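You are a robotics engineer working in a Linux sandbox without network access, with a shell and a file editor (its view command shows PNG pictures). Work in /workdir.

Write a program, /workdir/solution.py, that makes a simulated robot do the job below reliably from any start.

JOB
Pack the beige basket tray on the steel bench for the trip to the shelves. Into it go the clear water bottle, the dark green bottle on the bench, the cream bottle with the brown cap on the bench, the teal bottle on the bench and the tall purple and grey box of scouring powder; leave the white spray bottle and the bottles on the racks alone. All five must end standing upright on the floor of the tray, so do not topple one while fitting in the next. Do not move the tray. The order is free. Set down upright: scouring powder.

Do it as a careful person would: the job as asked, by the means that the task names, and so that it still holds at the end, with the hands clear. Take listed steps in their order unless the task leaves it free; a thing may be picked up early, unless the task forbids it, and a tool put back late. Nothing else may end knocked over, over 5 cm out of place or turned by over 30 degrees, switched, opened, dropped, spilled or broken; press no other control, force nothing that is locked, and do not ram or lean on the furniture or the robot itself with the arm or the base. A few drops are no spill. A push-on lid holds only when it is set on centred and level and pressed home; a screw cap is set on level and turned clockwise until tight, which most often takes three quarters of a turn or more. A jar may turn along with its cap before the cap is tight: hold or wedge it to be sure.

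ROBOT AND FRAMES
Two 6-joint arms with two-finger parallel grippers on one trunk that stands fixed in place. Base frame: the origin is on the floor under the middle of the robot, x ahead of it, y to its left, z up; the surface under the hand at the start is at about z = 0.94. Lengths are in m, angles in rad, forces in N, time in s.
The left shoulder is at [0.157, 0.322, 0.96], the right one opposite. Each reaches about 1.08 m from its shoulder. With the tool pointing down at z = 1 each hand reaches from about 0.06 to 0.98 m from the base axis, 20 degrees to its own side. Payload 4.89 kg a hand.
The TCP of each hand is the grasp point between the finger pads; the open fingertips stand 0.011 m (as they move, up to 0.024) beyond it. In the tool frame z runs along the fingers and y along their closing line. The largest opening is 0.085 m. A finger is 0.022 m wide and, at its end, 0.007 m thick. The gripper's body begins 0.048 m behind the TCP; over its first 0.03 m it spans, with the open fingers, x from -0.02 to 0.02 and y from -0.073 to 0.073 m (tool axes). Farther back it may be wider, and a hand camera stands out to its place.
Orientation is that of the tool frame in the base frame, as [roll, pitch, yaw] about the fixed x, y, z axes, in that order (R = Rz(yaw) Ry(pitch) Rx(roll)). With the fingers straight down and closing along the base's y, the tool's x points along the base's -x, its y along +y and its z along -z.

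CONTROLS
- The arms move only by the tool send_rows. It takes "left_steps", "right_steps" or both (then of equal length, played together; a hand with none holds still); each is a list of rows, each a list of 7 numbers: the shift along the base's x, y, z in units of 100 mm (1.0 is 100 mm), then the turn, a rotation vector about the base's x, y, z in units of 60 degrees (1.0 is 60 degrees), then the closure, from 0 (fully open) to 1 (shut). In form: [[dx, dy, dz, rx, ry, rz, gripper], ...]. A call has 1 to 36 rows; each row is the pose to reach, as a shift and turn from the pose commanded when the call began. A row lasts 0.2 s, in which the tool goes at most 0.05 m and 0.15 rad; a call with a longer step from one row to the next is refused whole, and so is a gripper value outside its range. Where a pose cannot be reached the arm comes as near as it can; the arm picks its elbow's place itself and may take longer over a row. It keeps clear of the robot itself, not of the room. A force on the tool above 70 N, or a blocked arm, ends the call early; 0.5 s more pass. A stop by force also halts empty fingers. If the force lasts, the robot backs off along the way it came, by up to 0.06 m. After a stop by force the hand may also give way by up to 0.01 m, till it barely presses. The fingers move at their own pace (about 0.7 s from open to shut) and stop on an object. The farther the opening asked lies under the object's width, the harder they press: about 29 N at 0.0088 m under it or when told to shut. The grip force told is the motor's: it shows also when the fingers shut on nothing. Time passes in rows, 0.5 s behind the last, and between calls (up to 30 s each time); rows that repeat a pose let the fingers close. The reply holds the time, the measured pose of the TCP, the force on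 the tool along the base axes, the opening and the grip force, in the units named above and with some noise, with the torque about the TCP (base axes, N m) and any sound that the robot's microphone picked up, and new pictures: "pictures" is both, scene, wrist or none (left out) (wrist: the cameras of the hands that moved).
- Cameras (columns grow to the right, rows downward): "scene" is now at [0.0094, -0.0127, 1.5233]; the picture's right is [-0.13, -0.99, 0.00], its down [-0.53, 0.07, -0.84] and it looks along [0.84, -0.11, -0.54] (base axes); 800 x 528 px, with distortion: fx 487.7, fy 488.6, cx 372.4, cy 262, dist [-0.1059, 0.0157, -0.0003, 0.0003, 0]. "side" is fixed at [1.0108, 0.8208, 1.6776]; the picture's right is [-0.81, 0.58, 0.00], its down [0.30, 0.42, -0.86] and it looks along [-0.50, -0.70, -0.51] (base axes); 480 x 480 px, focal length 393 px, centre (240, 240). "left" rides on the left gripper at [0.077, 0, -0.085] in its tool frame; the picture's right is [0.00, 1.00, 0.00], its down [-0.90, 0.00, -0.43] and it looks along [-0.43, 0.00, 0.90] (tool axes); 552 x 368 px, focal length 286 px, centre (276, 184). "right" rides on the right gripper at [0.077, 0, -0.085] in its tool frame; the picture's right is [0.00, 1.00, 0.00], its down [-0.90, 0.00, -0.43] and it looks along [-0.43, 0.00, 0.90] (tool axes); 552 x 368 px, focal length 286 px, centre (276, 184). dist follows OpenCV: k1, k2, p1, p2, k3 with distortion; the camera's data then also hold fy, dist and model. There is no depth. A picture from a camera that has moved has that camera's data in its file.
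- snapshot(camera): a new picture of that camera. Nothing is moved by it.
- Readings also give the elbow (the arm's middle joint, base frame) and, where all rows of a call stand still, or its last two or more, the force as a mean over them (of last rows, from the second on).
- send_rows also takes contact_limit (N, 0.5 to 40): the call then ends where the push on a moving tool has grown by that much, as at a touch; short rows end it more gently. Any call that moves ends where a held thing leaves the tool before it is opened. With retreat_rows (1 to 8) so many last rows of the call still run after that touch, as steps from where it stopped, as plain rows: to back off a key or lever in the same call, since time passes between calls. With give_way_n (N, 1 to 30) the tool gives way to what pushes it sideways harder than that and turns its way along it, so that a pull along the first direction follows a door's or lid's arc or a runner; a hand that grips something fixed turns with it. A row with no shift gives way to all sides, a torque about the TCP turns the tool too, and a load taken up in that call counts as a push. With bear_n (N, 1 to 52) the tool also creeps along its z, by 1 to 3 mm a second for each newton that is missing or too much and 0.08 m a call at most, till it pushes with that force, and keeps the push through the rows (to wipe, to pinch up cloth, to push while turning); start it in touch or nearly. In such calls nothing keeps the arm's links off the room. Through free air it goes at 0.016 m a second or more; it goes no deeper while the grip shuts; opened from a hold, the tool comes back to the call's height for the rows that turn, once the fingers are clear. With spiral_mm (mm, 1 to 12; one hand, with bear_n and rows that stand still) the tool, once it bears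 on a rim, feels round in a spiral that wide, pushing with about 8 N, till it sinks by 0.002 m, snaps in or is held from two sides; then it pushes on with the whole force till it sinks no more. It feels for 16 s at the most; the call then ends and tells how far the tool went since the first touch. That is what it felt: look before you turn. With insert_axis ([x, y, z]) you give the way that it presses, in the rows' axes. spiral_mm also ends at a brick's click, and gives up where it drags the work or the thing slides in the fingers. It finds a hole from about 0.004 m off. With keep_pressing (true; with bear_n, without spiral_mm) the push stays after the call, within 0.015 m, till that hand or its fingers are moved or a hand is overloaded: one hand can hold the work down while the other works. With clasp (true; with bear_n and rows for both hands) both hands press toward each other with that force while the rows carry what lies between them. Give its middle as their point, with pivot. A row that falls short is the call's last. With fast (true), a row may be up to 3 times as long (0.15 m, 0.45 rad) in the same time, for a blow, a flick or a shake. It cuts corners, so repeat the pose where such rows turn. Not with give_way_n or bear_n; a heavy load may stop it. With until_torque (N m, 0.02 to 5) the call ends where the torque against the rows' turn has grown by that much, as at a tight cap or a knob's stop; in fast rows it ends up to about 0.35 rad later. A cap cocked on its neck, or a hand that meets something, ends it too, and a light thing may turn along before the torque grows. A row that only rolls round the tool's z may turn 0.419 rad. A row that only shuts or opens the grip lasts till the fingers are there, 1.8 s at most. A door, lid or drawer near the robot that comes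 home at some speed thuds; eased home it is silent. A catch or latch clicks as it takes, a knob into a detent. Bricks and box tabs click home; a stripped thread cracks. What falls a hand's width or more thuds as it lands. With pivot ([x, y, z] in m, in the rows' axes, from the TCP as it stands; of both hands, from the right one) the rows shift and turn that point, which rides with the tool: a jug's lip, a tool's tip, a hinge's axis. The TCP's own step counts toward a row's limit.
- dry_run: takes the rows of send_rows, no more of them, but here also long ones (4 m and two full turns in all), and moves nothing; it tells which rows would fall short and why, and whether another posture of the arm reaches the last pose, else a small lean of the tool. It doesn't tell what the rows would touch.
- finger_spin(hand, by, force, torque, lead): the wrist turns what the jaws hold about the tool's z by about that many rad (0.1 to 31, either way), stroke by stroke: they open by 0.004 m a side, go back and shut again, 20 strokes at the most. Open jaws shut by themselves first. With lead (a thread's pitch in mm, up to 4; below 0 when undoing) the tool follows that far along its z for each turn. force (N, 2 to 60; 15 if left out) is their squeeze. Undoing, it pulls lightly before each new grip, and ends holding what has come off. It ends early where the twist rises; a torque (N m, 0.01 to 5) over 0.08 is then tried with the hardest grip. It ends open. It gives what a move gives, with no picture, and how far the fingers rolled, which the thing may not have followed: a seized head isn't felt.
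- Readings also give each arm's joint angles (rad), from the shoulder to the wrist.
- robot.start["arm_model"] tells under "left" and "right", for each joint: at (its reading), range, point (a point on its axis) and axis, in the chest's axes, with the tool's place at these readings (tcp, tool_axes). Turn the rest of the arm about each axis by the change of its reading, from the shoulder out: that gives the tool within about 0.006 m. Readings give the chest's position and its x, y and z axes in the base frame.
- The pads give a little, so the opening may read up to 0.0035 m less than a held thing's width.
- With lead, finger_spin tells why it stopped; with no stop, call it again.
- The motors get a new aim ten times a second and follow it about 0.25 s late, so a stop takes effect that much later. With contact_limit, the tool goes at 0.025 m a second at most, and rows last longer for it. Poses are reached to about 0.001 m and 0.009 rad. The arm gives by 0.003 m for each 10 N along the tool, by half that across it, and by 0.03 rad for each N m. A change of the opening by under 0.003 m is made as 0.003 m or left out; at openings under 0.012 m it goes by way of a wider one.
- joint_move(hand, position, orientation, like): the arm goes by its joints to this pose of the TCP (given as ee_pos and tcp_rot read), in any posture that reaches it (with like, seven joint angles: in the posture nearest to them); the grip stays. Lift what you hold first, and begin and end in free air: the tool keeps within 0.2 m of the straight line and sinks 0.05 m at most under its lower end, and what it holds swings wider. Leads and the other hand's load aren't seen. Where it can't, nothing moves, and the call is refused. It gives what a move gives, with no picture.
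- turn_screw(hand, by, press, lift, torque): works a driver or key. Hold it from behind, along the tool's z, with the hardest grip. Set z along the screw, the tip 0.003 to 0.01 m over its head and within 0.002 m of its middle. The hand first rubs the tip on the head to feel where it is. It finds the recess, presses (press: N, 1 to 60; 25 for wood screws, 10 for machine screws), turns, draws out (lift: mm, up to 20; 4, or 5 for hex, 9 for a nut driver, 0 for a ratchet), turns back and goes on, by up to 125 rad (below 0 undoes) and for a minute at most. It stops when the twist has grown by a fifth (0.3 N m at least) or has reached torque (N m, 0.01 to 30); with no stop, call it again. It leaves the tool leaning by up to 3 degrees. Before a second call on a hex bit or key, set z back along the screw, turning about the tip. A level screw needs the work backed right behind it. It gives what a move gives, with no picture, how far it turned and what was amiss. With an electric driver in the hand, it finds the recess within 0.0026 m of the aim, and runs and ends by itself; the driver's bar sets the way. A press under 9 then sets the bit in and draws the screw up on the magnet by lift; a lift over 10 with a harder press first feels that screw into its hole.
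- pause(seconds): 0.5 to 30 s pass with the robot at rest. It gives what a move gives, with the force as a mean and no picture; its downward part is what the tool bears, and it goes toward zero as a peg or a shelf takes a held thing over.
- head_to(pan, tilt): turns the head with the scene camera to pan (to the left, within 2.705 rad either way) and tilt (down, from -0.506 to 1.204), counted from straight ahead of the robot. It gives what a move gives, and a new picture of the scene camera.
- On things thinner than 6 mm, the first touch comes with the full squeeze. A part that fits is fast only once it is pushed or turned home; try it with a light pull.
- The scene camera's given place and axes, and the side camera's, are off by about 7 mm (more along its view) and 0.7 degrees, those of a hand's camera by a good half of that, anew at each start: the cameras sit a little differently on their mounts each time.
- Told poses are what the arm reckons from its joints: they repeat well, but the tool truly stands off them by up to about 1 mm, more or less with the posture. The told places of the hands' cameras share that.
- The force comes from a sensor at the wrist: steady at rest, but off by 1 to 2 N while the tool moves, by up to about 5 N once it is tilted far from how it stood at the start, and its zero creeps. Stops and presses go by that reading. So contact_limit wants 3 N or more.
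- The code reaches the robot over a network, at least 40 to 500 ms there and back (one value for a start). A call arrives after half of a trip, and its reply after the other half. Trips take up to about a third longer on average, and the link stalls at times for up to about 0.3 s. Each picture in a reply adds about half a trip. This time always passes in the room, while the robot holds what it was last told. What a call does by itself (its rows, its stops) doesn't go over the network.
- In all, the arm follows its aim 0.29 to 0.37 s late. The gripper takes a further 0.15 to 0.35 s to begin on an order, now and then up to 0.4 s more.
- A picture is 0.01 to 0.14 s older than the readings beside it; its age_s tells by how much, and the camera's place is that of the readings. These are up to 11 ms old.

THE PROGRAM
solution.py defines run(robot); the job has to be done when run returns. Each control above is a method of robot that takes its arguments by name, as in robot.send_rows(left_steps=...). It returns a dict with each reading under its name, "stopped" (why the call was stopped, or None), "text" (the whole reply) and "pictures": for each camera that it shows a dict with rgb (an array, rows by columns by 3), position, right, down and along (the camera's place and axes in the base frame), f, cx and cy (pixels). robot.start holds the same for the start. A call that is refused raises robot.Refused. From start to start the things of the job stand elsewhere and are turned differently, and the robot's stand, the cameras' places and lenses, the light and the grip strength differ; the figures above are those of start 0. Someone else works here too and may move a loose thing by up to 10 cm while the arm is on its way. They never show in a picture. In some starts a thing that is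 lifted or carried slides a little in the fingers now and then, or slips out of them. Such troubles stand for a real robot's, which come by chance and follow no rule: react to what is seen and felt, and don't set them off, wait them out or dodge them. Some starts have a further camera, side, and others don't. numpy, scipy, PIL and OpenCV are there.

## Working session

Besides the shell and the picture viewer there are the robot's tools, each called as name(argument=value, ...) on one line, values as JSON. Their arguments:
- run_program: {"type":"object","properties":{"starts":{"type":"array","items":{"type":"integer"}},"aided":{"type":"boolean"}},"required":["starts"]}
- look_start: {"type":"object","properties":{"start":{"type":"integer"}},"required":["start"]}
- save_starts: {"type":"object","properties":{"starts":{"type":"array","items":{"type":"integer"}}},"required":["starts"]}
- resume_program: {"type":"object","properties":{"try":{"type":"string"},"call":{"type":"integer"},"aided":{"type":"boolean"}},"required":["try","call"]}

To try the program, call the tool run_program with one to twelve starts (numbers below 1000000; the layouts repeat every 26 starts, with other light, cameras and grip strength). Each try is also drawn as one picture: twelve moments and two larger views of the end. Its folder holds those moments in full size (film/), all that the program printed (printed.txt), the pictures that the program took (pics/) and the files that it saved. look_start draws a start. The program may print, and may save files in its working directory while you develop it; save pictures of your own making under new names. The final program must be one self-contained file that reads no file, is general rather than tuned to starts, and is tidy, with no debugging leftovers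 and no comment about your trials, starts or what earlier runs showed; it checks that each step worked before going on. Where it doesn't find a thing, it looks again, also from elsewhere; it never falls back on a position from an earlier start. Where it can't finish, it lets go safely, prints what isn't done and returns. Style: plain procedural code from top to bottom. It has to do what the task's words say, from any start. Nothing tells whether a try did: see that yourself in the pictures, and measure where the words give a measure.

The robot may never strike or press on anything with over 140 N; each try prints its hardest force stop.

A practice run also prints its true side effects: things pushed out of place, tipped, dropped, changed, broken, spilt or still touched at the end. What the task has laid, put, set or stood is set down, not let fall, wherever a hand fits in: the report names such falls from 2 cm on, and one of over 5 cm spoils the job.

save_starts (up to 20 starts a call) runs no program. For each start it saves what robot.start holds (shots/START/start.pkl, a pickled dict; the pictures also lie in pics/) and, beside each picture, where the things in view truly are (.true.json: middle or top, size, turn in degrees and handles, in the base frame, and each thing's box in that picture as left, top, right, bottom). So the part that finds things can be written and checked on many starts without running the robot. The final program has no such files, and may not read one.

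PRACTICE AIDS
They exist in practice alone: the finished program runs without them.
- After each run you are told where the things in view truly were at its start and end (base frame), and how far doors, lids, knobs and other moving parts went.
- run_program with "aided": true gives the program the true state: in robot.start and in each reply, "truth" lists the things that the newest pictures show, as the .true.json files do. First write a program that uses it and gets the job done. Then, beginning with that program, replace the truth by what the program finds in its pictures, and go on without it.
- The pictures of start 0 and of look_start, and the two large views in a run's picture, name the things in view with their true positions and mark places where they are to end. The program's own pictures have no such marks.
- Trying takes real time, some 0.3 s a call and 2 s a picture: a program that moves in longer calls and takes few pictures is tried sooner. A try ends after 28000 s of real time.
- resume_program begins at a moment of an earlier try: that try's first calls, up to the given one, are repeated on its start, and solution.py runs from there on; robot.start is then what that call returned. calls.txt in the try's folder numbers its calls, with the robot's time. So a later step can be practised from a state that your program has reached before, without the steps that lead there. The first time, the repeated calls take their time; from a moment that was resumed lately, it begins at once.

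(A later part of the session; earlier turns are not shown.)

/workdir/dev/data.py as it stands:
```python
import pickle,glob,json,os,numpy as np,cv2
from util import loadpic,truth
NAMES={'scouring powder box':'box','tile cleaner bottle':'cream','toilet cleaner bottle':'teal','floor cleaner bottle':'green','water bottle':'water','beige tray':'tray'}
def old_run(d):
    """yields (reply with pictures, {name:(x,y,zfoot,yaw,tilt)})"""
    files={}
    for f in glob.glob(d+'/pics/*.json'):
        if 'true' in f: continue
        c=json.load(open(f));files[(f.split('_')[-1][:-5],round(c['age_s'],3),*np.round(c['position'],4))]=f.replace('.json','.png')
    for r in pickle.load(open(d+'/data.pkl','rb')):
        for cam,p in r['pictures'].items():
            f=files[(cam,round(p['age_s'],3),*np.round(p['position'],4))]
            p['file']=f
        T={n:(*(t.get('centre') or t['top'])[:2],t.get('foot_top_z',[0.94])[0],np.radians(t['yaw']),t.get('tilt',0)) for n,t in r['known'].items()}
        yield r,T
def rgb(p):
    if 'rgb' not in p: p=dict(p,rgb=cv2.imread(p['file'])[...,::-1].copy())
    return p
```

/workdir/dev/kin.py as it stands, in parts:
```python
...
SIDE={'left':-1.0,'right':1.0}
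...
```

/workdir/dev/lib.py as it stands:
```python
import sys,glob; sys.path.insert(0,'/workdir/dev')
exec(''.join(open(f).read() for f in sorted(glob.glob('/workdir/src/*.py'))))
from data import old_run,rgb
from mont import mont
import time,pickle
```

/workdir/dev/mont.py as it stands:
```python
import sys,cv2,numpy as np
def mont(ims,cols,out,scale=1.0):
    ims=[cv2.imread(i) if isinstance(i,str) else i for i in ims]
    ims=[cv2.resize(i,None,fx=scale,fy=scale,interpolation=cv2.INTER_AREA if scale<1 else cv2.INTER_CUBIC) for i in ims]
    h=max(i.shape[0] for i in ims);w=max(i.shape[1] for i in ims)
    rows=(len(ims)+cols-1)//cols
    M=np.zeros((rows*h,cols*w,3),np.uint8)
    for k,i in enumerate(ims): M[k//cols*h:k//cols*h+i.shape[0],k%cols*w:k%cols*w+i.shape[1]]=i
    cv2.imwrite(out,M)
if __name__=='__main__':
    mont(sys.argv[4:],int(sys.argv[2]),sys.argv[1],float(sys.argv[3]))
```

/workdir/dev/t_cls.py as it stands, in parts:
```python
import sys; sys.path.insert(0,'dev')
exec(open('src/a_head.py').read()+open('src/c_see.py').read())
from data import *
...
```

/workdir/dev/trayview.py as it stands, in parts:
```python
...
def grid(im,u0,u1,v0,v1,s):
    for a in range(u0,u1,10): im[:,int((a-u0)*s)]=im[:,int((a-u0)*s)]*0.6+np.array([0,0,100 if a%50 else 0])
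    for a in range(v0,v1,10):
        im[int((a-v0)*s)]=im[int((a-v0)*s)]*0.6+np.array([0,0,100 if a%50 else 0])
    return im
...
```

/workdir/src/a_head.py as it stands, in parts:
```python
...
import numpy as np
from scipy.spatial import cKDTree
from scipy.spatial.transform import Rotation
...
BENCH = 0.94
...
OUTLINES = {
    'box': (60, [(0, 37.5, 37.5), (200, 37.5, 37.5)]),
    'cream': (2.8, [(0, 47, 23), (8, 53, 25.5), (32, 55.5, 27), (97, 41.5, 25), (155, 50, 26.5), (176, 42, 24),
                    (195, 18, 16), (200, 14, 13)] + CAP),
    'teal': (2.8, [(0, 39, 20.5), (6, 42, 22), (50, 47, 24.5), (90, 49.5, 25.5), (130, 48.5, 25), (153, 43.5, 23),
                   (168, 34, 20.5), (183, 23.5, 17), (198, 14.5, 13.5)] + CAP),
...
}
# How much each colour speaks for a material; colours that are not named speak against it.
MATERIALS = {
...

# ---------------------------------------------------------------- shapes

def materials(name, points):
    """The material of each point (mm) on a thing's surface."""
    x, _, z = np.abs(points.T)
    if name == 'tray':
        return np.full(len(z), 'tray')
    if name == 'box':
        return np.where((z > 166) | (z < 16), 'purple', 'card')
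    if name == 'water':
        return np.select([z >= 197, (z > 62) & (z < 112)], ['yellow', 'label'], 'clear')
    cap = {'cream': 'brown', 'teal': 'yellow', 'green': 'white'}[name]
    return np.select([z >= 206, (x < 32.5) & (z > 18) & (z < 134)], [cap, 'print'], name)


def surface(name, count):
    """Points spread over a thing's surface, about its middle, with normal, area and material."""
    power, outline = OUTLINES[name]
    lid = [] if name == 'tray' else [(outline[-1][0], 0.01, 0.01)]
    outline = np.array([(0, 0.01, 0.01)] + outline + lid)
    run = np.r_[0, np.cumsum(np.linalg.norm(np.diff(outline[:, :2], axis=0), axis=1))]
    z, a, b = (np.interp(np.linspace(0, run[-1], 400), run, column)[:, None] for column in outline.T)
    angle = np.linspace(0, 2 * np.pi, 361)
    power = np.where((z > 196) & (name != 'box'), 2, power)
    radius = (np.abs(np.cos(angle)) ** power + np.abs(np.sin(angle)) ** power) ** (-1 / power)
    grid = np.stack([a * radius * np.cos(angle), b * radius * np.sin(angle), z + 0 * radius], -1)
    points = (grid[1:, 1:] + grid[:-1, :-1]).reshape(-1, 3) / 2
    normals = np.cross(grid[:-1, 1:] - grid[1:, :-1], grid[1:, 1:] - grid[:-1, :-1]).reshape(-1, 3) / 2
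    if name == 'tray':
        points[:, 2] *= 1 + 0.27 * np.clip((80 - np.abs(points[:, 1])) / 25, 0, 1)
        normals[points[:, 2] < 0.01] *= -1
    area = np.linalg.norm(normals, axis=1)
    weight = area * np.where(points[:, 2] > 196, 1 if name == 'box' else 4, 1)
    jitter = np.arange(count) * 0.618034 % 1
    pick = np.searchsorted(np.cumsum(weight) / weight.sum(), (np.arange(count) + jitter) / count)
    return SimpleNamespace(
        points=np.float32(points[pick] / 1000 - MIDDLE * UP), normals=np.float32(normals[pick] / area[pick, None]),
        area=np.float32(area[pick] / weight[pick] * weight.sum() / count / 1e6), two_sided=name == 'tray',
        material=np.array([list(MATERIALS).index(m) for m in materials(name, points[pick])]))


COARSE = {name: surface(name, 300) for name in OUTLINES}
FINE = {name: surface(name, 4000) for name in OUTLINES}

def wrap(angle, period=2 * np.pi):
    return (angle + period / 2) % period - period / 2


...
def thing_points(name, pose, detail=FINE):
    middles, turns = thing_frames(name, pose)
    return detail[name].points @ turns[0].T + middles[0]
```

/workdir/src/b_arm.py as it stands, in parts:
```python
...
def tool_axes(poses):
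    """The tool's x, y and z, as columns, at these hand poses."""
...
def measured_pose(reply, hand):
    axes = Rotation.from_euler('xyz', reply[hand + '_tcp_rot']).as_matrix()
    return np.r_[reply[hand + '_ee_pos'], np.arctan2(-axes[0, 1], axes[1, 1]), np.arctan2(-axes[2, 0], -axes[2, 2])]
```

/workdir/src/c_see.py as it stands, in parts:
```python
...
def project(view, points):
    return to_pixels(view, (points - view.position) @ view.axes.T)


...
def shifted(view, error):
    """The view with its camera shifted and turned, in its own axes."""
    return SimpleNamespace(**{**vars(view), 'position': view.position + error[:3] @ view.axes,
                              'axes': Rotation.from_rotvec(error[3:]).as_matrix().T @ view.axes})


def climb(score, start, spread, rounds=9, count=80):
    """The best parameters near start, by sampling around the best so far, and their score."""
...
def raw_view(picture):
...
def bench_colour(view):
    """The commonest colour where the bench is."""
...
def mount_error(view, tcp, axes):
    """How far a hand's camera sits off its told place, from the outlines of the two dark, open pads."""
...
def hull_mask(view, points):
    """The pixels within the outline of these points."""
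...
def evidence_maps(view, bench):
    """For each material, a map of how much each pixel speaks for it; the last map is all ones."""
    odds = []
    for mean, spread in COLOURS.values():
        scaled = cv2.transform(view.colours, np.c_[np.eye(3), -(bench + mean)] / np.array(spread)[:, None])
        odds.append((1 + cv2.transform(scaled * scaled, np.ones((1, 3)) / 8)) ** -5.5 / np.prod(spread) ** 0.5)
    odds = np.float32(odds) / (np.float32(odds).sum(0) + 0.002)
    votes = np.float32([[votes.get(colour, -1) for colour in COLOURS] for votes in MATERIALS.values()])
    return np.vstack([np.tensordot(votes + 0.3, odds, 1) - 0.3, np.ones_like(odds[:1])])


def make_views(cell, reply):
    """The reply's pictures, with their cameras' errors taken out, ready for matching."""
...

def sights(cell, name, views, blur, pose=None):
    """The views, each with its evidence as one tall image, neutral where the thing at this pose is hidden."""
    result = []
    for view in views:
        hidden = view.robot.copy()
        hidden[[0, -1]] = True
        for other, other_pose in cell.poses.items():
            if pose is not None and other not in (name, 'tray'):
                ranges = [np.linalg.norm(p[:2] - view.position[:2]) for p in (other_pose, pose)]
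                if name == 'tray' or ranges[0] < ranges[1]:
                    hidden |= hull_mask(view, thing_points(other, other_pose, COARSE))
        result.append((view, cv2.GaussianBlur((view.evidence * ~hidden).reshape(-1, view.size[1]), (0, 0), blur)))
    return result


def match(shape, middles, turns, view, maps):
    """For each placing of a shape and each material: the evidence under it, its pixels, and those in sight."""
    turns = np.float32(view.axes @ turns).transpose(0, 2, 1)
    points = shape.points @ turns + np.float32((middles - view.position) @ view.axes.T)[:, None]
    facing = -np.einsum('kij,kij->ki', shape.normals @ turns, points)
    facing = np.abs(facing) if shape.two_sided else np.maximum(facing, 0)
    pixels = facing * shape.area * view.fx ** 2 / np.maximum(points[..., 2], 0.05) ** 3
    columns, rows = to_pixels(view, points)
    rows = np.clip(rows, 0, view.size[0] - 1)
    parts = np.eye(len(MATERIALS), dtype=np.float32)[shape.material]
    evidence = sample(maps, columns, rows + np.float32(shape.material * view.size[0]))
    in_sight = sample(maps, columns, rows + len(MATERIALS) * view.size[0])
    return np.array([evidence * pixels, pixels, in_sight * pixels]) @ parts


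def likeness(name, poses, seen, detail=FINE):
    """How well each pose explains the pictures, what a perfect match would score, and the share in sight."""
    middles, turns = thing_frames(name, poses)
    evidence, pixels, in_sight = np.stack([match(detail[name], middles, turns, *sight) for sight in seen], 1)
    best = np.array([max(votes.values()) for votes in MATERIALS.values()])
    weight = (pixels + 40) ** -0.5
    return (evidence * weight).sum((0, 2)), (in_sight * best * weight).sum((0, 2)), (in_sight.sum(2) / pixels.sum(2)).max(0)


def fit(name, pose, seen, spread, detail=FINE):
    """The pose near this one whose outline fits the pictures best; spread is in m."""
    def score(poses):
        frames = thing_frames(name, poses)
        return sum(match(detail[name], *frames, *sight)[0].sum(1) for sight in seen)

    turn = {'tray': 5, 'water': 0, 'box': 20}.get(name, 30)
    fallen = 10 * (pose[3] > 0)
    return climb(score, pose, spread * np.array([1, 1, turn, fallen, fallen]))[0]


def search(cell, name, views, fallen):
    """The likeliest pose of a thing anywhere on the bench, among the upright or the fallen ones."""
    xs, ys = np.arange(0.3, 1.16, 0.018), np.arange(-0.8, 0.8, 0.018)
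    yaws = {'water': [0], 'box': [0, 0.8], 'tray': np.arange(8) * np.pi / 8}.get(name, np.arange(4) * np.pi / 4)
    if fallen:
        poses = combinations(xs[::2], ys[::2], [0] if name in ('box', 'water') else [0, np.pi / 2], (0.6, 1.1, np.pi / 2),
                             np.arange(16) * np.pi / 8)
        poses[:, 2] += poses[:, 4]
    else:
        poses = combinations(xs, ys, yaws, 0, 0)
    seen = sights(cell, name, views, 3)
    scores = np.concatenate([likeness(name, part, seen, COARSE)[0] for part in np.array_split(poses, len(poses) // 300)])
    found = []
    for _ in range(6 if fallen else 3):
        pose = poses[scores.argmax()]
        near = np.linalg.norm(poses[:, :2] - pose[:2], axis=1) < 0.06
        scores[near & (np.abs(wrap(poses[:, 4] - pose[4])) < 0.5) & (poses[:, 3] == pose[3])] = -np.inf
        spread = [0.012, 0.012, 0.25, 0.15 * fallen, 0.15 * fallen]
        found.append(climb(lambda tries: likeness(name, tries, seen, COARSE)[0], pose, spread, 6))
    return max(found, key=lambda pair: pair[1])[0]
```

```bash
cd /workdir; python3 - <<'E'
s=open('src/a_head.py').read()
a=s.index('# How much each colour speaks'); b=s.index('# ---------------------------------------------------------------- shapes')
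s=s[:a]+'''# A material's weight, and how much each colour speaks for it; colours that are not named count -1.
MATERIALS = {
    'tray': (1, {'beige': 1, 'yellow': 1, 'pale': 0.3, 'dark': -0.5}),
    'cream': (0.8, {'pale': 1, 'beige': -0.1, 'brown': 0}),
    'white': (0.8, {'pale': 1, 'beige': -0.3}),
    'label': (0.7, {'pale': 1, 'blue': 1, 'beige': -0.5, 'bench': -0.7}),
    'print': (0.25, {'pale': 1, 'beige': 0.5, 'brown': 0.5, 'green': 1, 'teal': 1, 'dark': 0}),
    'clear': (0.2, {'pale': 1, 'bench': 0.3, 'beige': 0.3, 'dark': 0, 'blue': 0, 'yellow': 0}),
    'card': (0.8, {'pale': 1, 'beige': -0.3, 'purple': -0.3}),
    'purple': (1.3, {'purple': 1}),
    'brown': (2.5, {'brown': 1}),
    'yellow': (2.5, {'yellow': 1}),
    'teal': (1, {'teal': 1, 'yellow': 0}),
    'green': (1, {'green': 1, 'pale': -0.7}),
}
WEIGHTS = np.float32([weight for weight, _ in MATERIALS.values()])


'''+s[b:]
s=s.replace("""    lid = [] if name == 'tray' else [(outline[-1][0], 0.01, 0.01)]
    outline = np.array([(0, 0.01, 0.01)] + outline + lid)
""","""    outline = np.array([(0, 0.01, 0.01)] + outline + [(outline[-1][0], 0.01, 0.01)])
""").replace("""    if name == 'tray':
        points[:, 2] *= 1 + 0.27 * np.clip((80 - np.abs(points[:, 1])) / 25, 0, 1)
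        normals[points[:, 2] < 0.01] *= -1
""","").replace("""    points = (grid[1:, 1:]""","""    if name == 'tray':
        grid[..., 2] *= 1 + 0.27 * np.clip((80 - np.abs(grid[..., 1])) / 30, 0, 1)  # the handles
    points = (grid[1:, 1:]""").replace(" two_sided=name == 'tray',","")
s=s.replace("from scipy.spatial import cKDTree","from scipy.optimize import least_squares\nfrom scipy.spatial import cKDTree")
open('src/a_head.py','w').write(s)
s=open('src/c_see.py').read()
s=s.replace("for votes in MATERIALS.values()])\n    return np.vstack","for _, votes in MATERIALS.values()])\n    return np.vstack")
s=s.replace("""    facing = -np.einsum('kij,kij->ki', shape.normals @ turns, points)
    facing = np.abs(facing) if shape.two_sided else np.maximum(facing, 0)
""","""    facing = np.maximum(-np.einsum('kij,kij->ki', shape.normals @ turns, points), 0)
""")
s=s.replace("""    best = np.array([max(votes.values()) for votes in MATERIALS.values()])
    weight = (pixels + 40) ** -0.5
""","""    weight = WEIGHTS / np.sqrt(pixels + 40)
""").replace("in_sight * best * weight","in_sight * weight").replace("[0].sum(1) for sight in seen)","[0] @ WEIGHTS for sight in seen)")
s+='''

def camera_error(camera, values):
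    """Six free values as a camera's error; a hand's camera only turns about the pads, which it is set by."""
    if camera == 'scene':
        return values * (0.005, 0.005, 0.009, 0.01, 0.01, 0.01)
    turn = values[3:] * 0.006
    return np.r_[np.cross((0, 0.035, 0.105), turn), turn]


def calibrate(cell, views):
    """Corrects the cameras and the things' places so that all the views agree."""
    cameras, names, marks = list(cell.errors), list(cell.poses), []
    for view in views:
        for name, pose in cell.poses.items():
            seen = sights(cell, name, [view], 1, pose)
            if likeness(name, pose, seen)[2] > 0.6:
                own = fit(name, pose, seen, (0.007, 0), MEDIUM)
                score, full, _ = likeness(name, own, seen)
                if score > 0.4 * full:
                    height = {'water': 0.2, 'tray': 0.04}.get(name, 0.14) + BENCH
                    marks.append((view, names.index(name), height, np.ravel(project(view, np.r_[own[:2], height]))))
    places = np.array([cell.poses[name][:2] for name in names])

    def misfit(values):
        errors = dict(zip(cameras, map(camera_error, cameras, values[:18].reshape(3, 6))))
        moved = places + values[18:].reshape(-1, 2) * 0.03
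        return np.concatenate([np.ravel(project(shifted(view, errors[view.camera]), np.r_[moved[k], height])) - pixel
                               for view, k, height, pixel in marks] + [0.6 * values])

    values = least_squares(misfit, np.zeros(18 + places.size), loss='soft_l1', f_scale=0.7).x
    for camera, part in zip(cameras, values[:18].reshape(3, 6)):
        cell.errors[camera] = cell.errors[camera] + camera_error(camera, part)
        for view in views:
            if view.camera == camera:
                vars(view).update(vars(shifted(view, camera_error(camera, part))))
    for name, step in zip(names, values[18:].reshape(-1, 2)):
        cell.poses[name][:2] += step * 0.03
    return misfit(values)[:2*len(marks)]
'''
s=s.replace('''spread is in m."""''','''spread is in m and rad."""''').replace("""    turn = {'tray': 5, 'water': 0, 'box': 20}.get(name, 30)
    fallen = 10 * (pose[3] > 0)
    return climb(score, pose, spread * np.array([1, 1, turn, fallen, fallen]))[0]""","""    shift, turn = spread
    lean = turn / 3 * (pose[3] > 0)
    return climb(score, pose, [shift, shift, turn * {'tray': 0.15, 'water': 0}.get(name, 1), lean, lean])[0]""")
open('src/c_see.py','w').write(s)
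s=open('src/a_head.py').read()
s=s.replace("FINE = {","MEDIUM = {name: surface(name, 1500) for name in OUTLINES}\nFINE = {")
open('src/a_head.py','w').write(s)
E
cat > dev/t_fit.py <<'E'
exec(open('dev/lib.py').read())
def perr(n,p,t):
    per={'box':np.pi/2}.get(n,np.pi)
    return np.r_[(p[:2]-t[:2])*1000,0 if n=='water' else np.degrees(wrap(p[2]-t[3],per))]
E1=[];E2=[];E3=[];CELLS={}
for d in sys.argv[1:]:
    cell=SimpleNamespace(errors={},bench={},poses={});views=[];first=None
    for r,T in old_run(d):
        r['pictures']={c:rgb(p) for c,p in r['pictures'].items()}
        if r['time']==0: first=r;continue
        for c,p in r['pictures'].items():
            v=raw_view(p);cell.bench[c]=bench_colour(v);cell.errors[c]=np.zeros(6)
            if c in SIDE:
                pose=measured_pose(r,c);cell.errors[c],q=mount_error(v,pose[:3],tool_axes(pose))
        views+=make_views(cell,r)
        if len(views)==3: break
    t0=time.time()
    for n in OUTLINES: cell.poses[n]=search(cell,n,views,False)
    t1=time.time()
    e1=[perr(n,cell.poses[n],T[n]) for n in OUTLINES]
    allv=views+make_views(cell,first)
    res=calibrate(cell,allv)
    e3=[perr(n,cell.poses[n],T[n]) for n in OUTLINES]
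    for n in OUTLINES: cell.poses[n]=fit(n,cell.poses[n],sights(cell,n,allv,0.8,cell.poses[n]),(0.003,0.2))
    e2=[perr(n,cell.poses[n],T[n]) for n in OUTLINES]
    t2=time.time()
    q=[likeness(n,cell.poses[n],sights(cell,n,views,0.8,cell.poses[n])) for n in OUTLINES]
    print(d[5:],f'{t1-t0:.1f} {t2-t1:.1f} n{len(res)//2} {np.median(abs(res)):.2f}',' | '.join(f'{n} {e[0]:.0f},{e[1]:.0f},{e[2]:.0f} q{k[0][0]/k[1][0]:.2f}' for n,a,e,k in zip(OUTLINES,e1,e2,q)))
    E1.append(e1);E2.append(e2);E3.append(e3);CELLS[d]=cell
for E in (E1,E3,E2): print(np.round(np.sqrt(np.mean(np.square(E),0)),1).tolist())
print(np.round(np.mean(E2,0),1).tolist())
for c in ('left','right','scene'): e=np.array([k.errors[c] for k in CELLS.values()])*1000;print(c,np.round(e.mean(0),1),np.round(e.std(0),1))
pickle.dump(CELLS,open('dev/cells.pkl','wb'))
E
python3 dev/t_fit.py runs/005_* runs/007_*
```

```text
005_start10 8.3 11.8 n27 2.31 box 1,-1,-2 q0.69 | cream 1,1,-4 q0.62 | teal -1,-1,-1 q0.67 | green -1,1,0 q0.64 | water 0,0,0 q0.67 | tray -1,0,-0 q0.78
005_start11 8.4 10.3 n26 1.67 box 2,-2,-2 q0.77 | cream 6,-2,4 q0.57 | teal 2,-2,-1 q0.74 | green 2,-0,2 q0.64 | water -0,-1,0 q0.75 | tray 3,-2,0 q0.90
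005_start13 7.0 9.9 n25 1.76 box -1,1,0 q0.66 | cream -3,1,0 q0.62 | teal -4,2,-0 q0.64 | green -2,3,-2 q0.71 | water -2,1,0 q0.66 | tray -5,2,1 q0.77
005_start14 6.9 9.3 n22 1.57 box 0,-2,0 q0.70 | cream -0,-0,-3 q0.57 | teal -2,-1,1 q0.78 | green -1,-2,-1 q0.68 | water -1,0,0 q0.74 | tray -2,-3,1 q0.87
005_start15 7.9 11.4 n25 2.81 box 4,4,-3 q0.46 | cream 3,2,-0 q0.65 | teal 2,1,0 q0.78 | green 1,1,-0 q0.73 | water 0,1,0 q0.64 | tray 2,2,-0 q0.74
005_start16 9.1 12.4 n20 1.18 box 2,-3,-2 q0.77 | cream 3,-6,-2 q0.66 | teal 1,-5,-1 q0.70 | green 1,-6,0 q0.64 | water -0,-1,0 q0.66 | tray -8,-3,0 q0.84
005_start3 9.8 13.5 n22 0.98 box 2,-2,-1 q0.79 | cream -1,-2,4 q0.65 | teal -3,-3,-3 q0.71 | green -1,-3,-0 q0.65 | water 1,-3,0 q0.75 | tray -0,-2,-1 q0.89
005_start33 9.0 13.6 n22 1.17 box -2,-0,-2 q0.73 | cream -2,0,-0 q0.65 | teal -2,-0,-1 q0.71 | green -2,-0,2 q0.68 | water -1,1,0 q0.67 | tray -2,-0,0 q0.79
005_start4 11.8 16.8 n19 0.96 box -0,0,-1 q0.47 | cream -2,-0,-0 q0.65 | teal -2,-0,-0 q0.79 | green -0,-0,1 q0.71 | water -3,-1,0 q0.72 | tray -1,-2,0 q0.87
005_start59 11.7 15.8 n21 2.54 box 3,-1,-1 q0.75 | cream 309,469,43 q0.30 | teal -1,-2,-1 q0.76 | green 0,-2,0 q0.63 | water 1,-2,0 q0.75 | tray 1,-1,0 q0.90
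005_start8 12.2 16.5 n25 1.44 box 1,-0,-1 q0.72 | cream 3,0,2 q0.70 | teal 1,-0,1 q0.80 | green 1,0,1 q0.72 | water 0,-0,0 q0.76 | tray -1,-1,-0 q0.88
005_start9 9.1 13.4 n21 0.84 box -0,-0,0 q0.73 | cream -2,0,2 q0.67 | teal -1,1,1 q0.74 | green -1,1,0 q0.60 | water -1,-2,0 q0.68 | tray -1,-0,-1 q0.75
007_start59 9.3 14.1 n21 2.66 box 4,2,-2 q0.76 | cream -611,12,-9 q0.05 | teal -0,-1,-2 q0.77 | green -0,-1,0 q0.70 | water 1,-0,0 q0.64 | tray -0,1,1 q0.89
007_start7 11.2 14.2 n18 2.43 box 3,-1,-2 q0.73 | cream 2,-1,-0 q0.54 | teal -6,0,-0 q0.68 | green -4,-1,-2 q0.74 | water 1,-0,0 q0.71 | tray 1,-1,-1 q0.80
007_start8 11.6 15.4 n20 1.47 box -3,-4,-1 q0.74 | cream 5,-5,7 q0.47 | teal 3,-7,1 q0.82 | green 1,-5,2 q0.64 | water -3,-4,0 q0.81 | tray -2,-6,-0 q0.88
007_start9 11.5 12.8 n19 0.76 box 0,-1,0 q0.76 | cream -2,-2,2 q0.63 | teal -3,1,-1 q0.72 | green -1,-0,1 q0.67 | water 0,-2,0 q0.67 | tray -0,-2,-1 q0.78
[[9.9, 4.7, 6.0], [185.6, 119.5, 17.4], [5.0, 4.0, 6.7], [5.1, 4.5, 5.8], [2.2, 3.5, 0.0], [4.3, 4.3, 2.4]]
[[2.5, 2.0, 6.0], [167.8, 115.6, 17.4], [3.6, 2.9, 6.7], [1.9, 2.5, 5.8], [1.3, 1.7, 0.0], [2.3, 1.8, 2.4]]
[[2.2, 2.0, 1.4], [171.3, 117.3, 11.4], [2.6, 2.5, 1.1], [1.5, 2.3, 1.1], [1.4, 1.6, 0.0], [2.7, 2.2, 0.5]]
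[[1.0, -0.8, -1.1], [-18.4, 29.3, 3.0], [-1.1, -1.1, -0.4], [-0.4, -0.9, 0.2], [-0.4, -0.8, 0.0], [-1.1, -1.1, 0.0]]
left [0.4 0.3 0.6 1.5 0.5 0.4] [2.5 1.7 3.5 2.8 6.6 5.5]
right [ 0.6  1.5  0.1 -0.4  2.1  2.1] [2.7 2.2 3.8 7.3 7.4 6.2]
scene [-1.8 -0.4 -1.2 -2.   3.4  0. ] [2.1 4.3 6.2 5.  6.9 8.1]
```

```bash
cd /workdir; cat > dev/t2.py <<'E'
exec(open('dev/lib.py').read())
exec(open('dev/draw.py').read())
CELLS=pickle.load(open('dev/cells.pkl','rb'))
ims=[]
for d in sys.argv[1:]:
    cell=CELLS[d];views=[]
    for r,T in old_run(d):
        r['pictures']={c:rgb(p) for c,p in r['pictures'].items()}
        vs=make_views(cell,r)
        for v in vs:
            true={n:np.array([t[0],t[1],t[3],0,0]) for n,t in T.items()}
            ims.append(cv2.resize(overlay(v,r['pictures'][v.camera]['rgb'],true),(660,440)))
            cell.poses=true
            print(v.camera,np.round(likeness('cream',true['cream'],sights(cell,'cream',[v],3)),2).ravel())
        views+=vs
        if len(views)==6: break
mont(ims,3,'dev/m.png')
E
cat > dev/draw.py <<'E'
def overlay(v,rgb,poses,k=2):
    im=cv2.resize(rgb[...,::-1],None,fx=k,fy=k,interpolation=cv2.INTER_CUBIC)
    for n,p in poses.items():
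        P=thing_points(n,p);ok=(P-v.position)@v.axes[2]>0.03
        uv=np.c_[project(v,P)]
        for m in set(FINE[n].material):
            if list(MATERIALS)[m] in('print','card'):continue
            sel=ok&(FINE[n].material==m)
            if sel.sum()>3: cv2.polylines(im,[cv2.convexHull(np.int32(np.round((uv[sel]+.5)*k-.5)))],True,(0,0,255),1)
    return im
E
python3 dev/t2.py runs/005_start59 runs/005_start15
```

```text
scene [37.97 85.02  1.  ]
right [-27.21 100.1    0.88]
left [13.21 60.67  0.63]
left [ 5.83 54.84  1.  ]
right [15.97 48.13  1.  ]
scene [38.18 82.83  1.  ]
scene [49.   90.34  1.  ]
right [-17.95 109.35   0.9 ]
left [-14.39   0.     0.  ]
left [19.28 51.86  1.  ]
right [17.31 53.82  1.  ]
scene [50.37 91.77  1.  ]
```

View /workdir/dev/m.png

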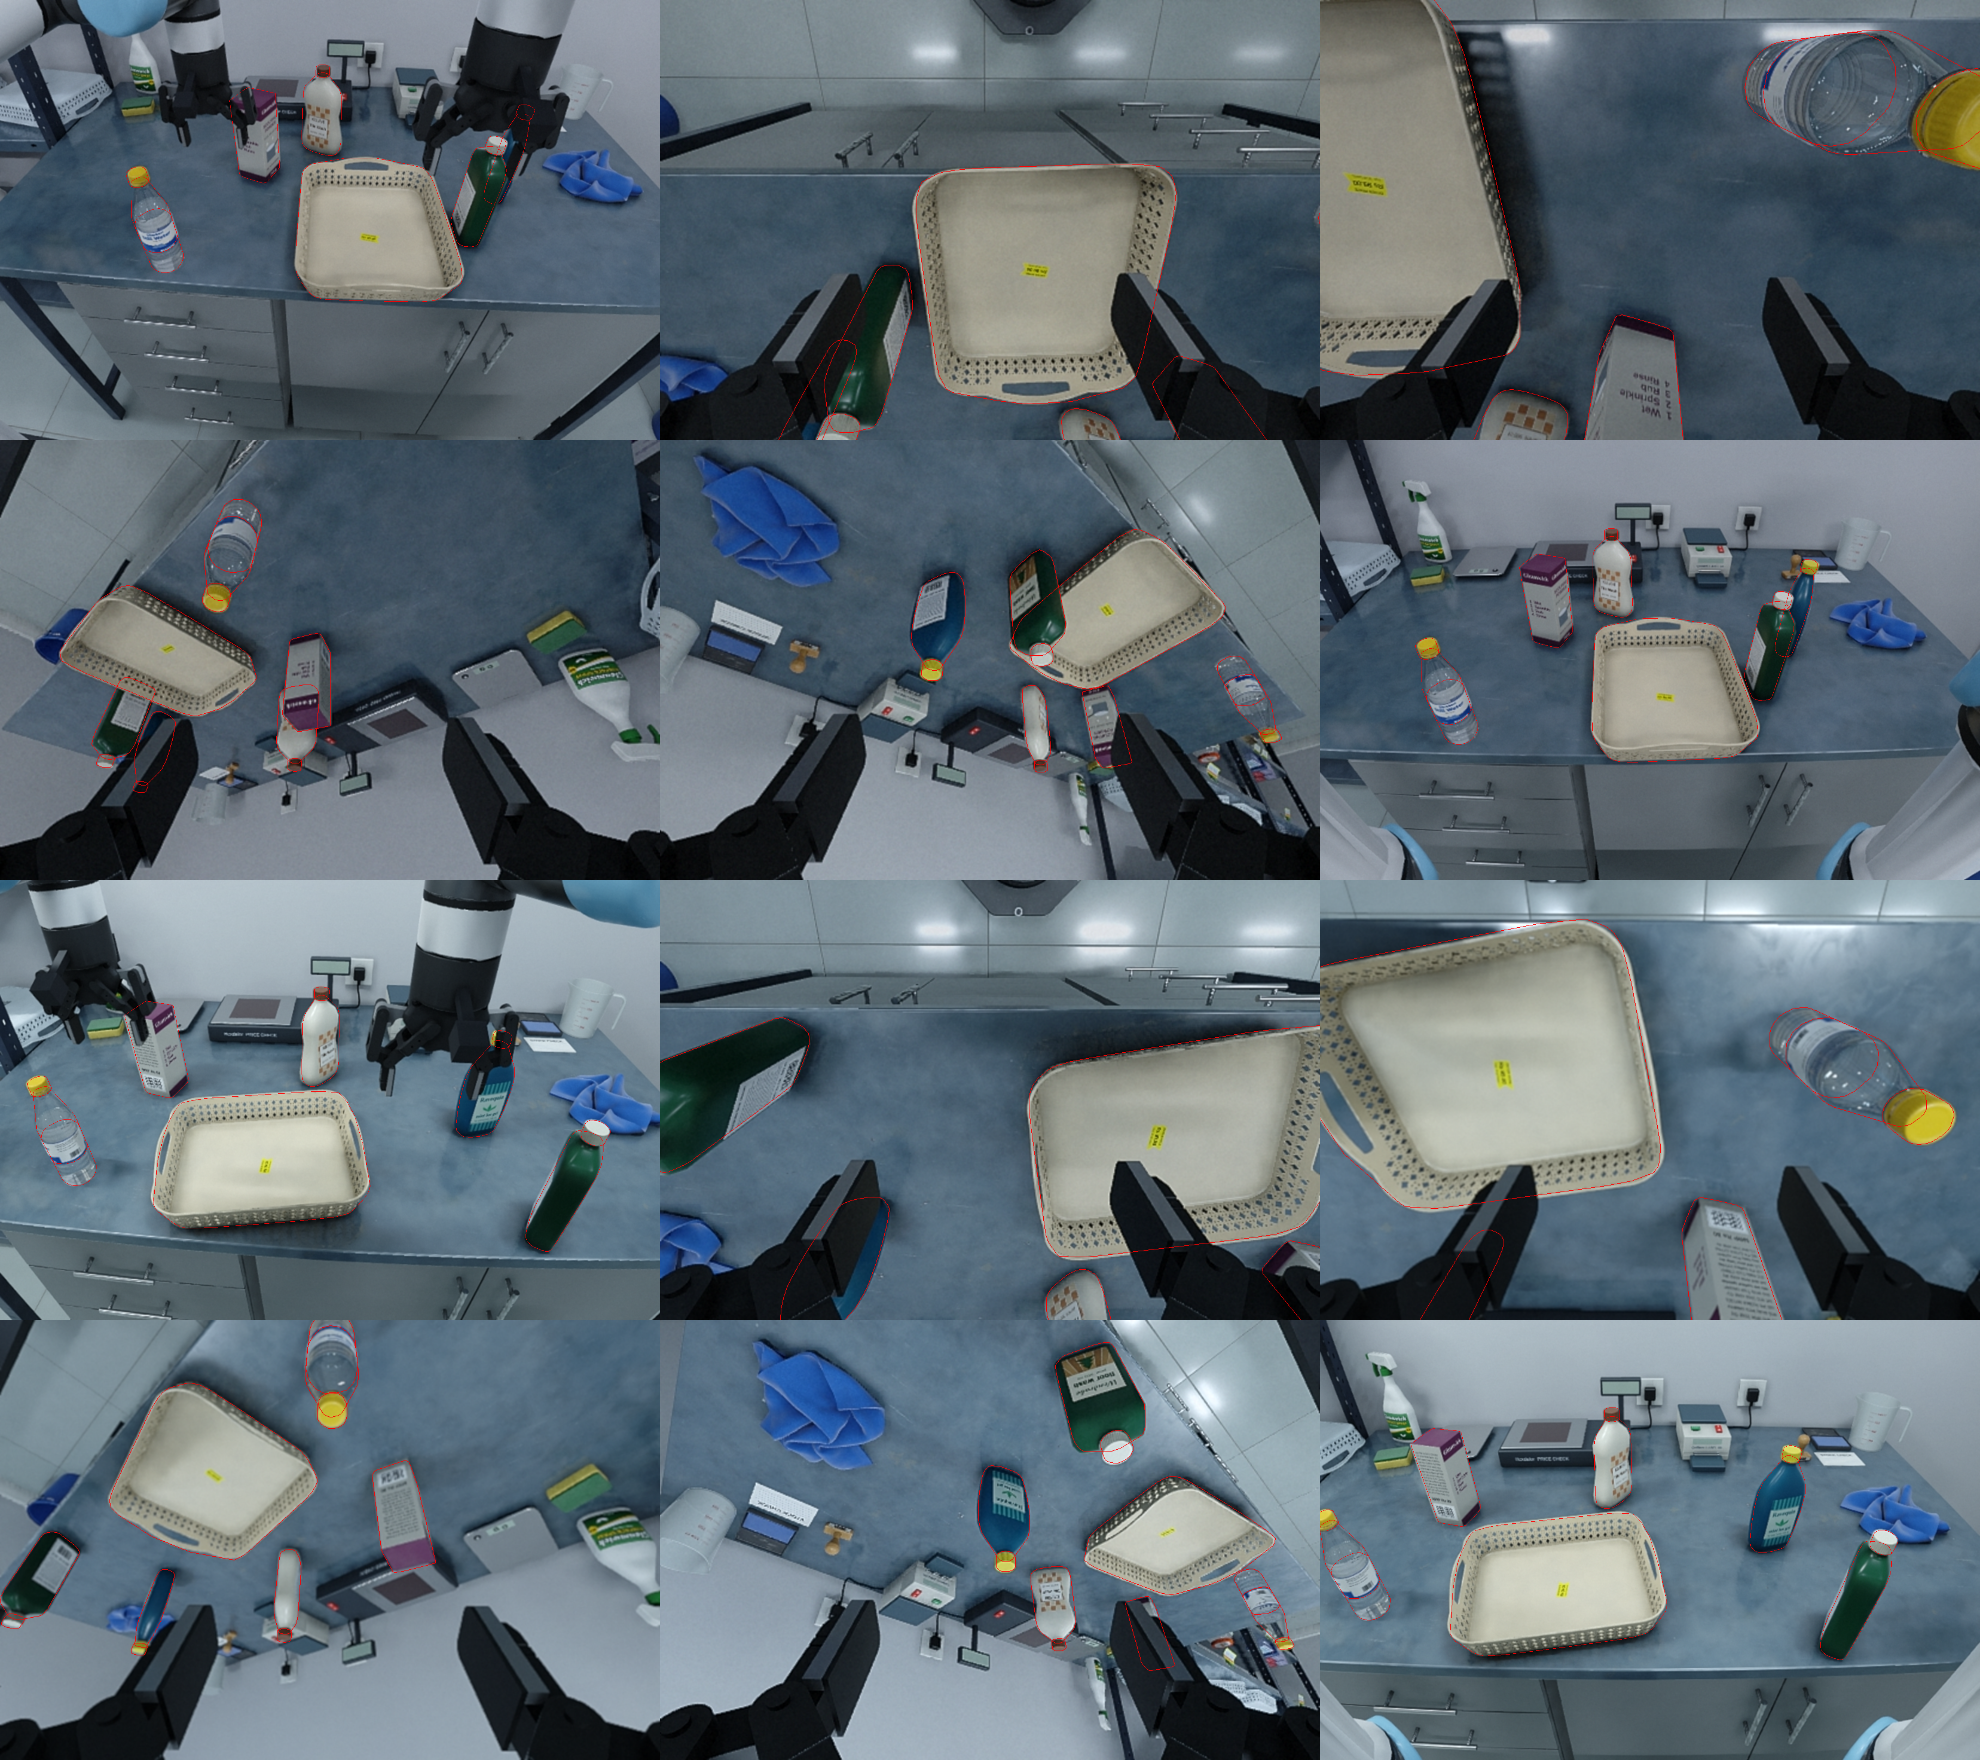

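```bash
cd /workdir; python3 - <<'E'
s=open('src/c_see.py').read()
a=s.index('def sights'); b=s.index('def match')
s=s[:a]+'''def sights(cell, name, views, pose=None, slack=0):
    """The views, each with its evidence as one tall image, neutral where the thing at this pose is hidden.

    With slack, a colour counts that many pixels beyond where it shows."""
    result = []
    for view in views:
        hidden = view.robot.copy()
        hidden[[0, 1, -2, -1]] = True
        for other, other_pose in cell.poses.items():
            if pose is not None and other not in (name, 'tray'):
                ranges = [np.linalg.norm(p[:2] - view.position[:2]) for p in (other_pose, pose)]
                if name == 'tray' or ranges[0] < ranges[1]:
                    hidden |= hull_mask(view, thing_points(other, other_pose, COARSE))
        maps = cv2.dilate(view.evidence.reshape(-1, view.size[1]), np.ones((2 * slack + 1,) * 2))
        maps = (maps.reshape(-1, *view.size) * ~hidden).reshape(maps.shape)
        result.append((view, cv2.GaussianBlur(maps, (0, 0), 0.7 + slack / 2)))
    return result


'''+s[b:]
s=s.replace("    rows = np.clip(rows, 0, view.size[0] - 1)\n","    columns[(rows < 0) | (rows > view.size[0] - 1)] = -9\n")
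s=s.replace("sights(cell, name, views, 3)","sights(cell, name, views, slack=2)").replace("sights(cell, name, [view], 1, pose)","sights(cell, name, [view], pose)")
s=s.replace("    return misfit(values)[:2*len(marks)]\n","    return misfit(values)[:2*len(marks)],[(v.camera,names[k]) for v,k,_,_ in marks]\n")
open('src/c_see.py','w').write(s)
s=open('dev/t_fit.py').read()
s=s.replace(",0.8,cell",",cell").replace("res=calibrate(cell,allv)","res,mk=calibrate(cell,allv)\n    if len(sys.argv)<4: print([(m,np.round(e,1).tolist()) for m,e in zip(mk,res.reshape(-1,2))])")
open('dev/t_fit.py','w').write(s)
E
python3 dev/t_fit.py runs/005_start59 runs/005_start15
```

```text
[(('left', 'box'), [-0.8, 0.7]), (('left', 'water'), [-1.8, 1.3]), (('left', 'tray'), [-1.7, 0.7]), (('right', 'box'), [-1.9, -2.7]), (('right', 'cream'), [-2.0, -2.0]), (('right', 'teal'), [-1.9, -2.1]), (('right', 'green'), [-2.1, -1.6]), (('right', 'water'), [-3.0, -2.4]), (('right', 'tray'), [-57.1, 32.5]), (('scene', 'box'), [-2.4, -6.1]), (('scene', 'cream'), [-2.8, -6.5]), (('scene', 'green'), [-2.9, -8.0]), (('scene', 'water'), [-2.0, -5.7]), (('scene', 'tray'), [-2.1, -7.1]), (('scene', 'box'), [-3.0, -6.6]), (('scene', 'cream'), [-3.2, -6.7]), (('scene', 'green'), [-3.1, -8.6]), (('scene', 'water'), [-2.2, -6.3]), (('scene', 'tray'), [-2.7, -7.2]), (('right', 'green'), [-1.7, -2.9]), (('right', 'tray'), [-2.3, -2.2]), (('left', 'water'), [-2.6, -0.5])]
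005_start59 9.2 14.7 n22 2.48 box 2,-1,-2 q0.75 | cream 2,-1,1 q0.64 | teal -1,-1,-1 q0.75 | green -0,-1,0 q0.63 | water 1,-1,0 q0.76 | tray 1,-1,0 q0.91
[(('left', 'box'), [-1.1, -9.4]), (('left', 'cream'), [-0.4, 0.2]), (('left', 'green'), [-2.6, -2.5]), (('left', 'water'), [1.8, 0.5]), (('left', 'tray'), [0.9, -0.9]), (('right', 'cream'), [-1.1, 0.6]), (('right', 'teal'), [-0.6, 0.8]), (('right', 'green'), [0.8, 2.3]), (('right', 'water'), [-1.7, 1.8]), (('right', 'tray'), [-0.7, 1.2]), (('scene', 'box'), [5.3, -5.1]), (('scene', 'cream'), [4.1, -4.6]), (('scene', 'teal'), [3.3, -5.9]), (('scene', 'green'), [3.2, -8.0]), (('scene', 'water'), [8.1, -5.7]), (('scene', 'tray'), [4.4, -6.1]), (('scene', 'box'), [5.1, -5.9]), (('scene', 'cream'), [3.9, -4.9]), (('scene', 'green'), [2.8, -8.4]), (('scene', 'water'), [8.2, -5.9]), (('scene', 'tray'), [4.7, -6.6]), (('right', 'green'), [-1.2, -0.8]), (('right', 'tray'), [-2.1, 1.9]), (('left', 'water'), [-0.8, 2.2]), (('left', 'tray'), [-1.2, -1.4])]
005_start15 11.1 12.3 n25 2.37 box 5,3,-3 q0.47 | cream 3,2,-0 q0.66 | teal 2,0,-0 q0.79 | green 1,1,-0 q0.73 | water 0,1,0 q0.66 | tray 2,1,-0 q0.75
[[21.9, 3.1, 5.0], [7.7, 3.7, 1.7], [8.9, 2.6, 6.6], [6.1, 0.2, 5.5], [4.1, 1.5, 0.0], [7.0, 4.4, 1.5]]
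[[2.9, 3.2, 5.0], [1.3, 1.5, 1.7], [1.6, 0.9, 6.6], [0.6, 1.5, 5.5], [0.7, 1.0, 0.0], [1.7, 1.6, 1.5]]
[[3.9, 2.5, 2.6], [2.5, 1.4, 0.9], [1.4, 1.0, 0.8], [0.7, 0.9, 0.3], [0.7, 1.1, 0.0], [1.5, 1.3, 0.3]]
[[3.5, 1.3, -2.5], [2.4, 0.5, 0.5], [0.2, -0.5, -0.6], [0.4, -0.3, 0.1], [0.6, 0.1, 0.0], [1.4, 0.1, -0.1]]
left [ 0.   0.5  3.   1.5  4.5 -3.3] [2.6 0.8 0.  0.8 0.8 8. ]
right [-1.3  1.6  0.8 -2.9  5.6 -3.9] [1.6 1.  3.8 5.6 2.3 2.7]
scene [-2.7  4.8 -3.7 -7.6  1.2  4.1] [1.6 1.2 1.9 2.9 4.7 2.5]
```

```bash
cd /workdir; cat > dev/t3.py <<'E'
exec(open('dev/lib.py').read())
ims=[]
for d,cam,n,mats in [('runs/005_start59','right','tray',['tray']),('runs/005_start15','left','box',['card','purple']),('runs/005_start4','scene','box',['card','purple']),('runs/005_start15','scene','box',['card','purple'])]:
    for r,T in old_run(d):
        if r['time']>0 and cam in r['pictures']: break
    p=rgb(r['pictures'][cam]);v=raw_view(p);b=bench_colour(v);E=evidence_maps(v,b)
    ims.append(cv2.resize(p['rgb'][...,::-1],(552,368)))
    for m in (mats*2)[:2]: ims.append(cv2.resize(cv2.applyColorMap(np.uint8(127+127*np.clip(E[list(MATERIALS).index(m)],-1,1)),cv2.COLORMAP_JET),(552,368)))
    t=T[n];u,w=project(v,np.array([[t[0],t[1],1.135],[t[0],t[1],1.05],[t[0],t[1],.945]]))
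    print(b,[np.round(v.colours[int(y),int(x)]-b,2) for x,y in zip(u,w)])
mont(ims,3,'dev/m.png')
E
python3 dev/t3.py
```

```text
[-0.3708671 -0.0409102  4.5130706] [array([-0.12, -0.02, -0.11], dtype=float32), array([ 0.57, -0.03, -0.17], dtype=float32), array([ 0.74, -0.15,  0.6 ], dtype=float32)]
[-0.36968964 -0.04018579  4.7305794 ] [array([ 0.34,  0.41, -0.15], dtype=float32), array([0.27, 0.  , 0.24], dtype=float32), array([0.2 , 0.02, 0.31], dtype=float32)]
[-0.31035763 -0.03612022  4.5916615 ] [array([ 0.37,  0.47, -0.16], dtype=float32), array([0.29, 0.  , 0.02], dtype=float32), array([0.16, 0.03, 0.44], dtype=float32)]
[-0.3357095  -0.04724858  4.832547  ] [array([ 0.34,  0.38, -0.11], dtype=float32), array([0.26, 0.01, 0.25], dtype=float32), array([0.21, 0.03, 0.34], dtype=float32)]
```

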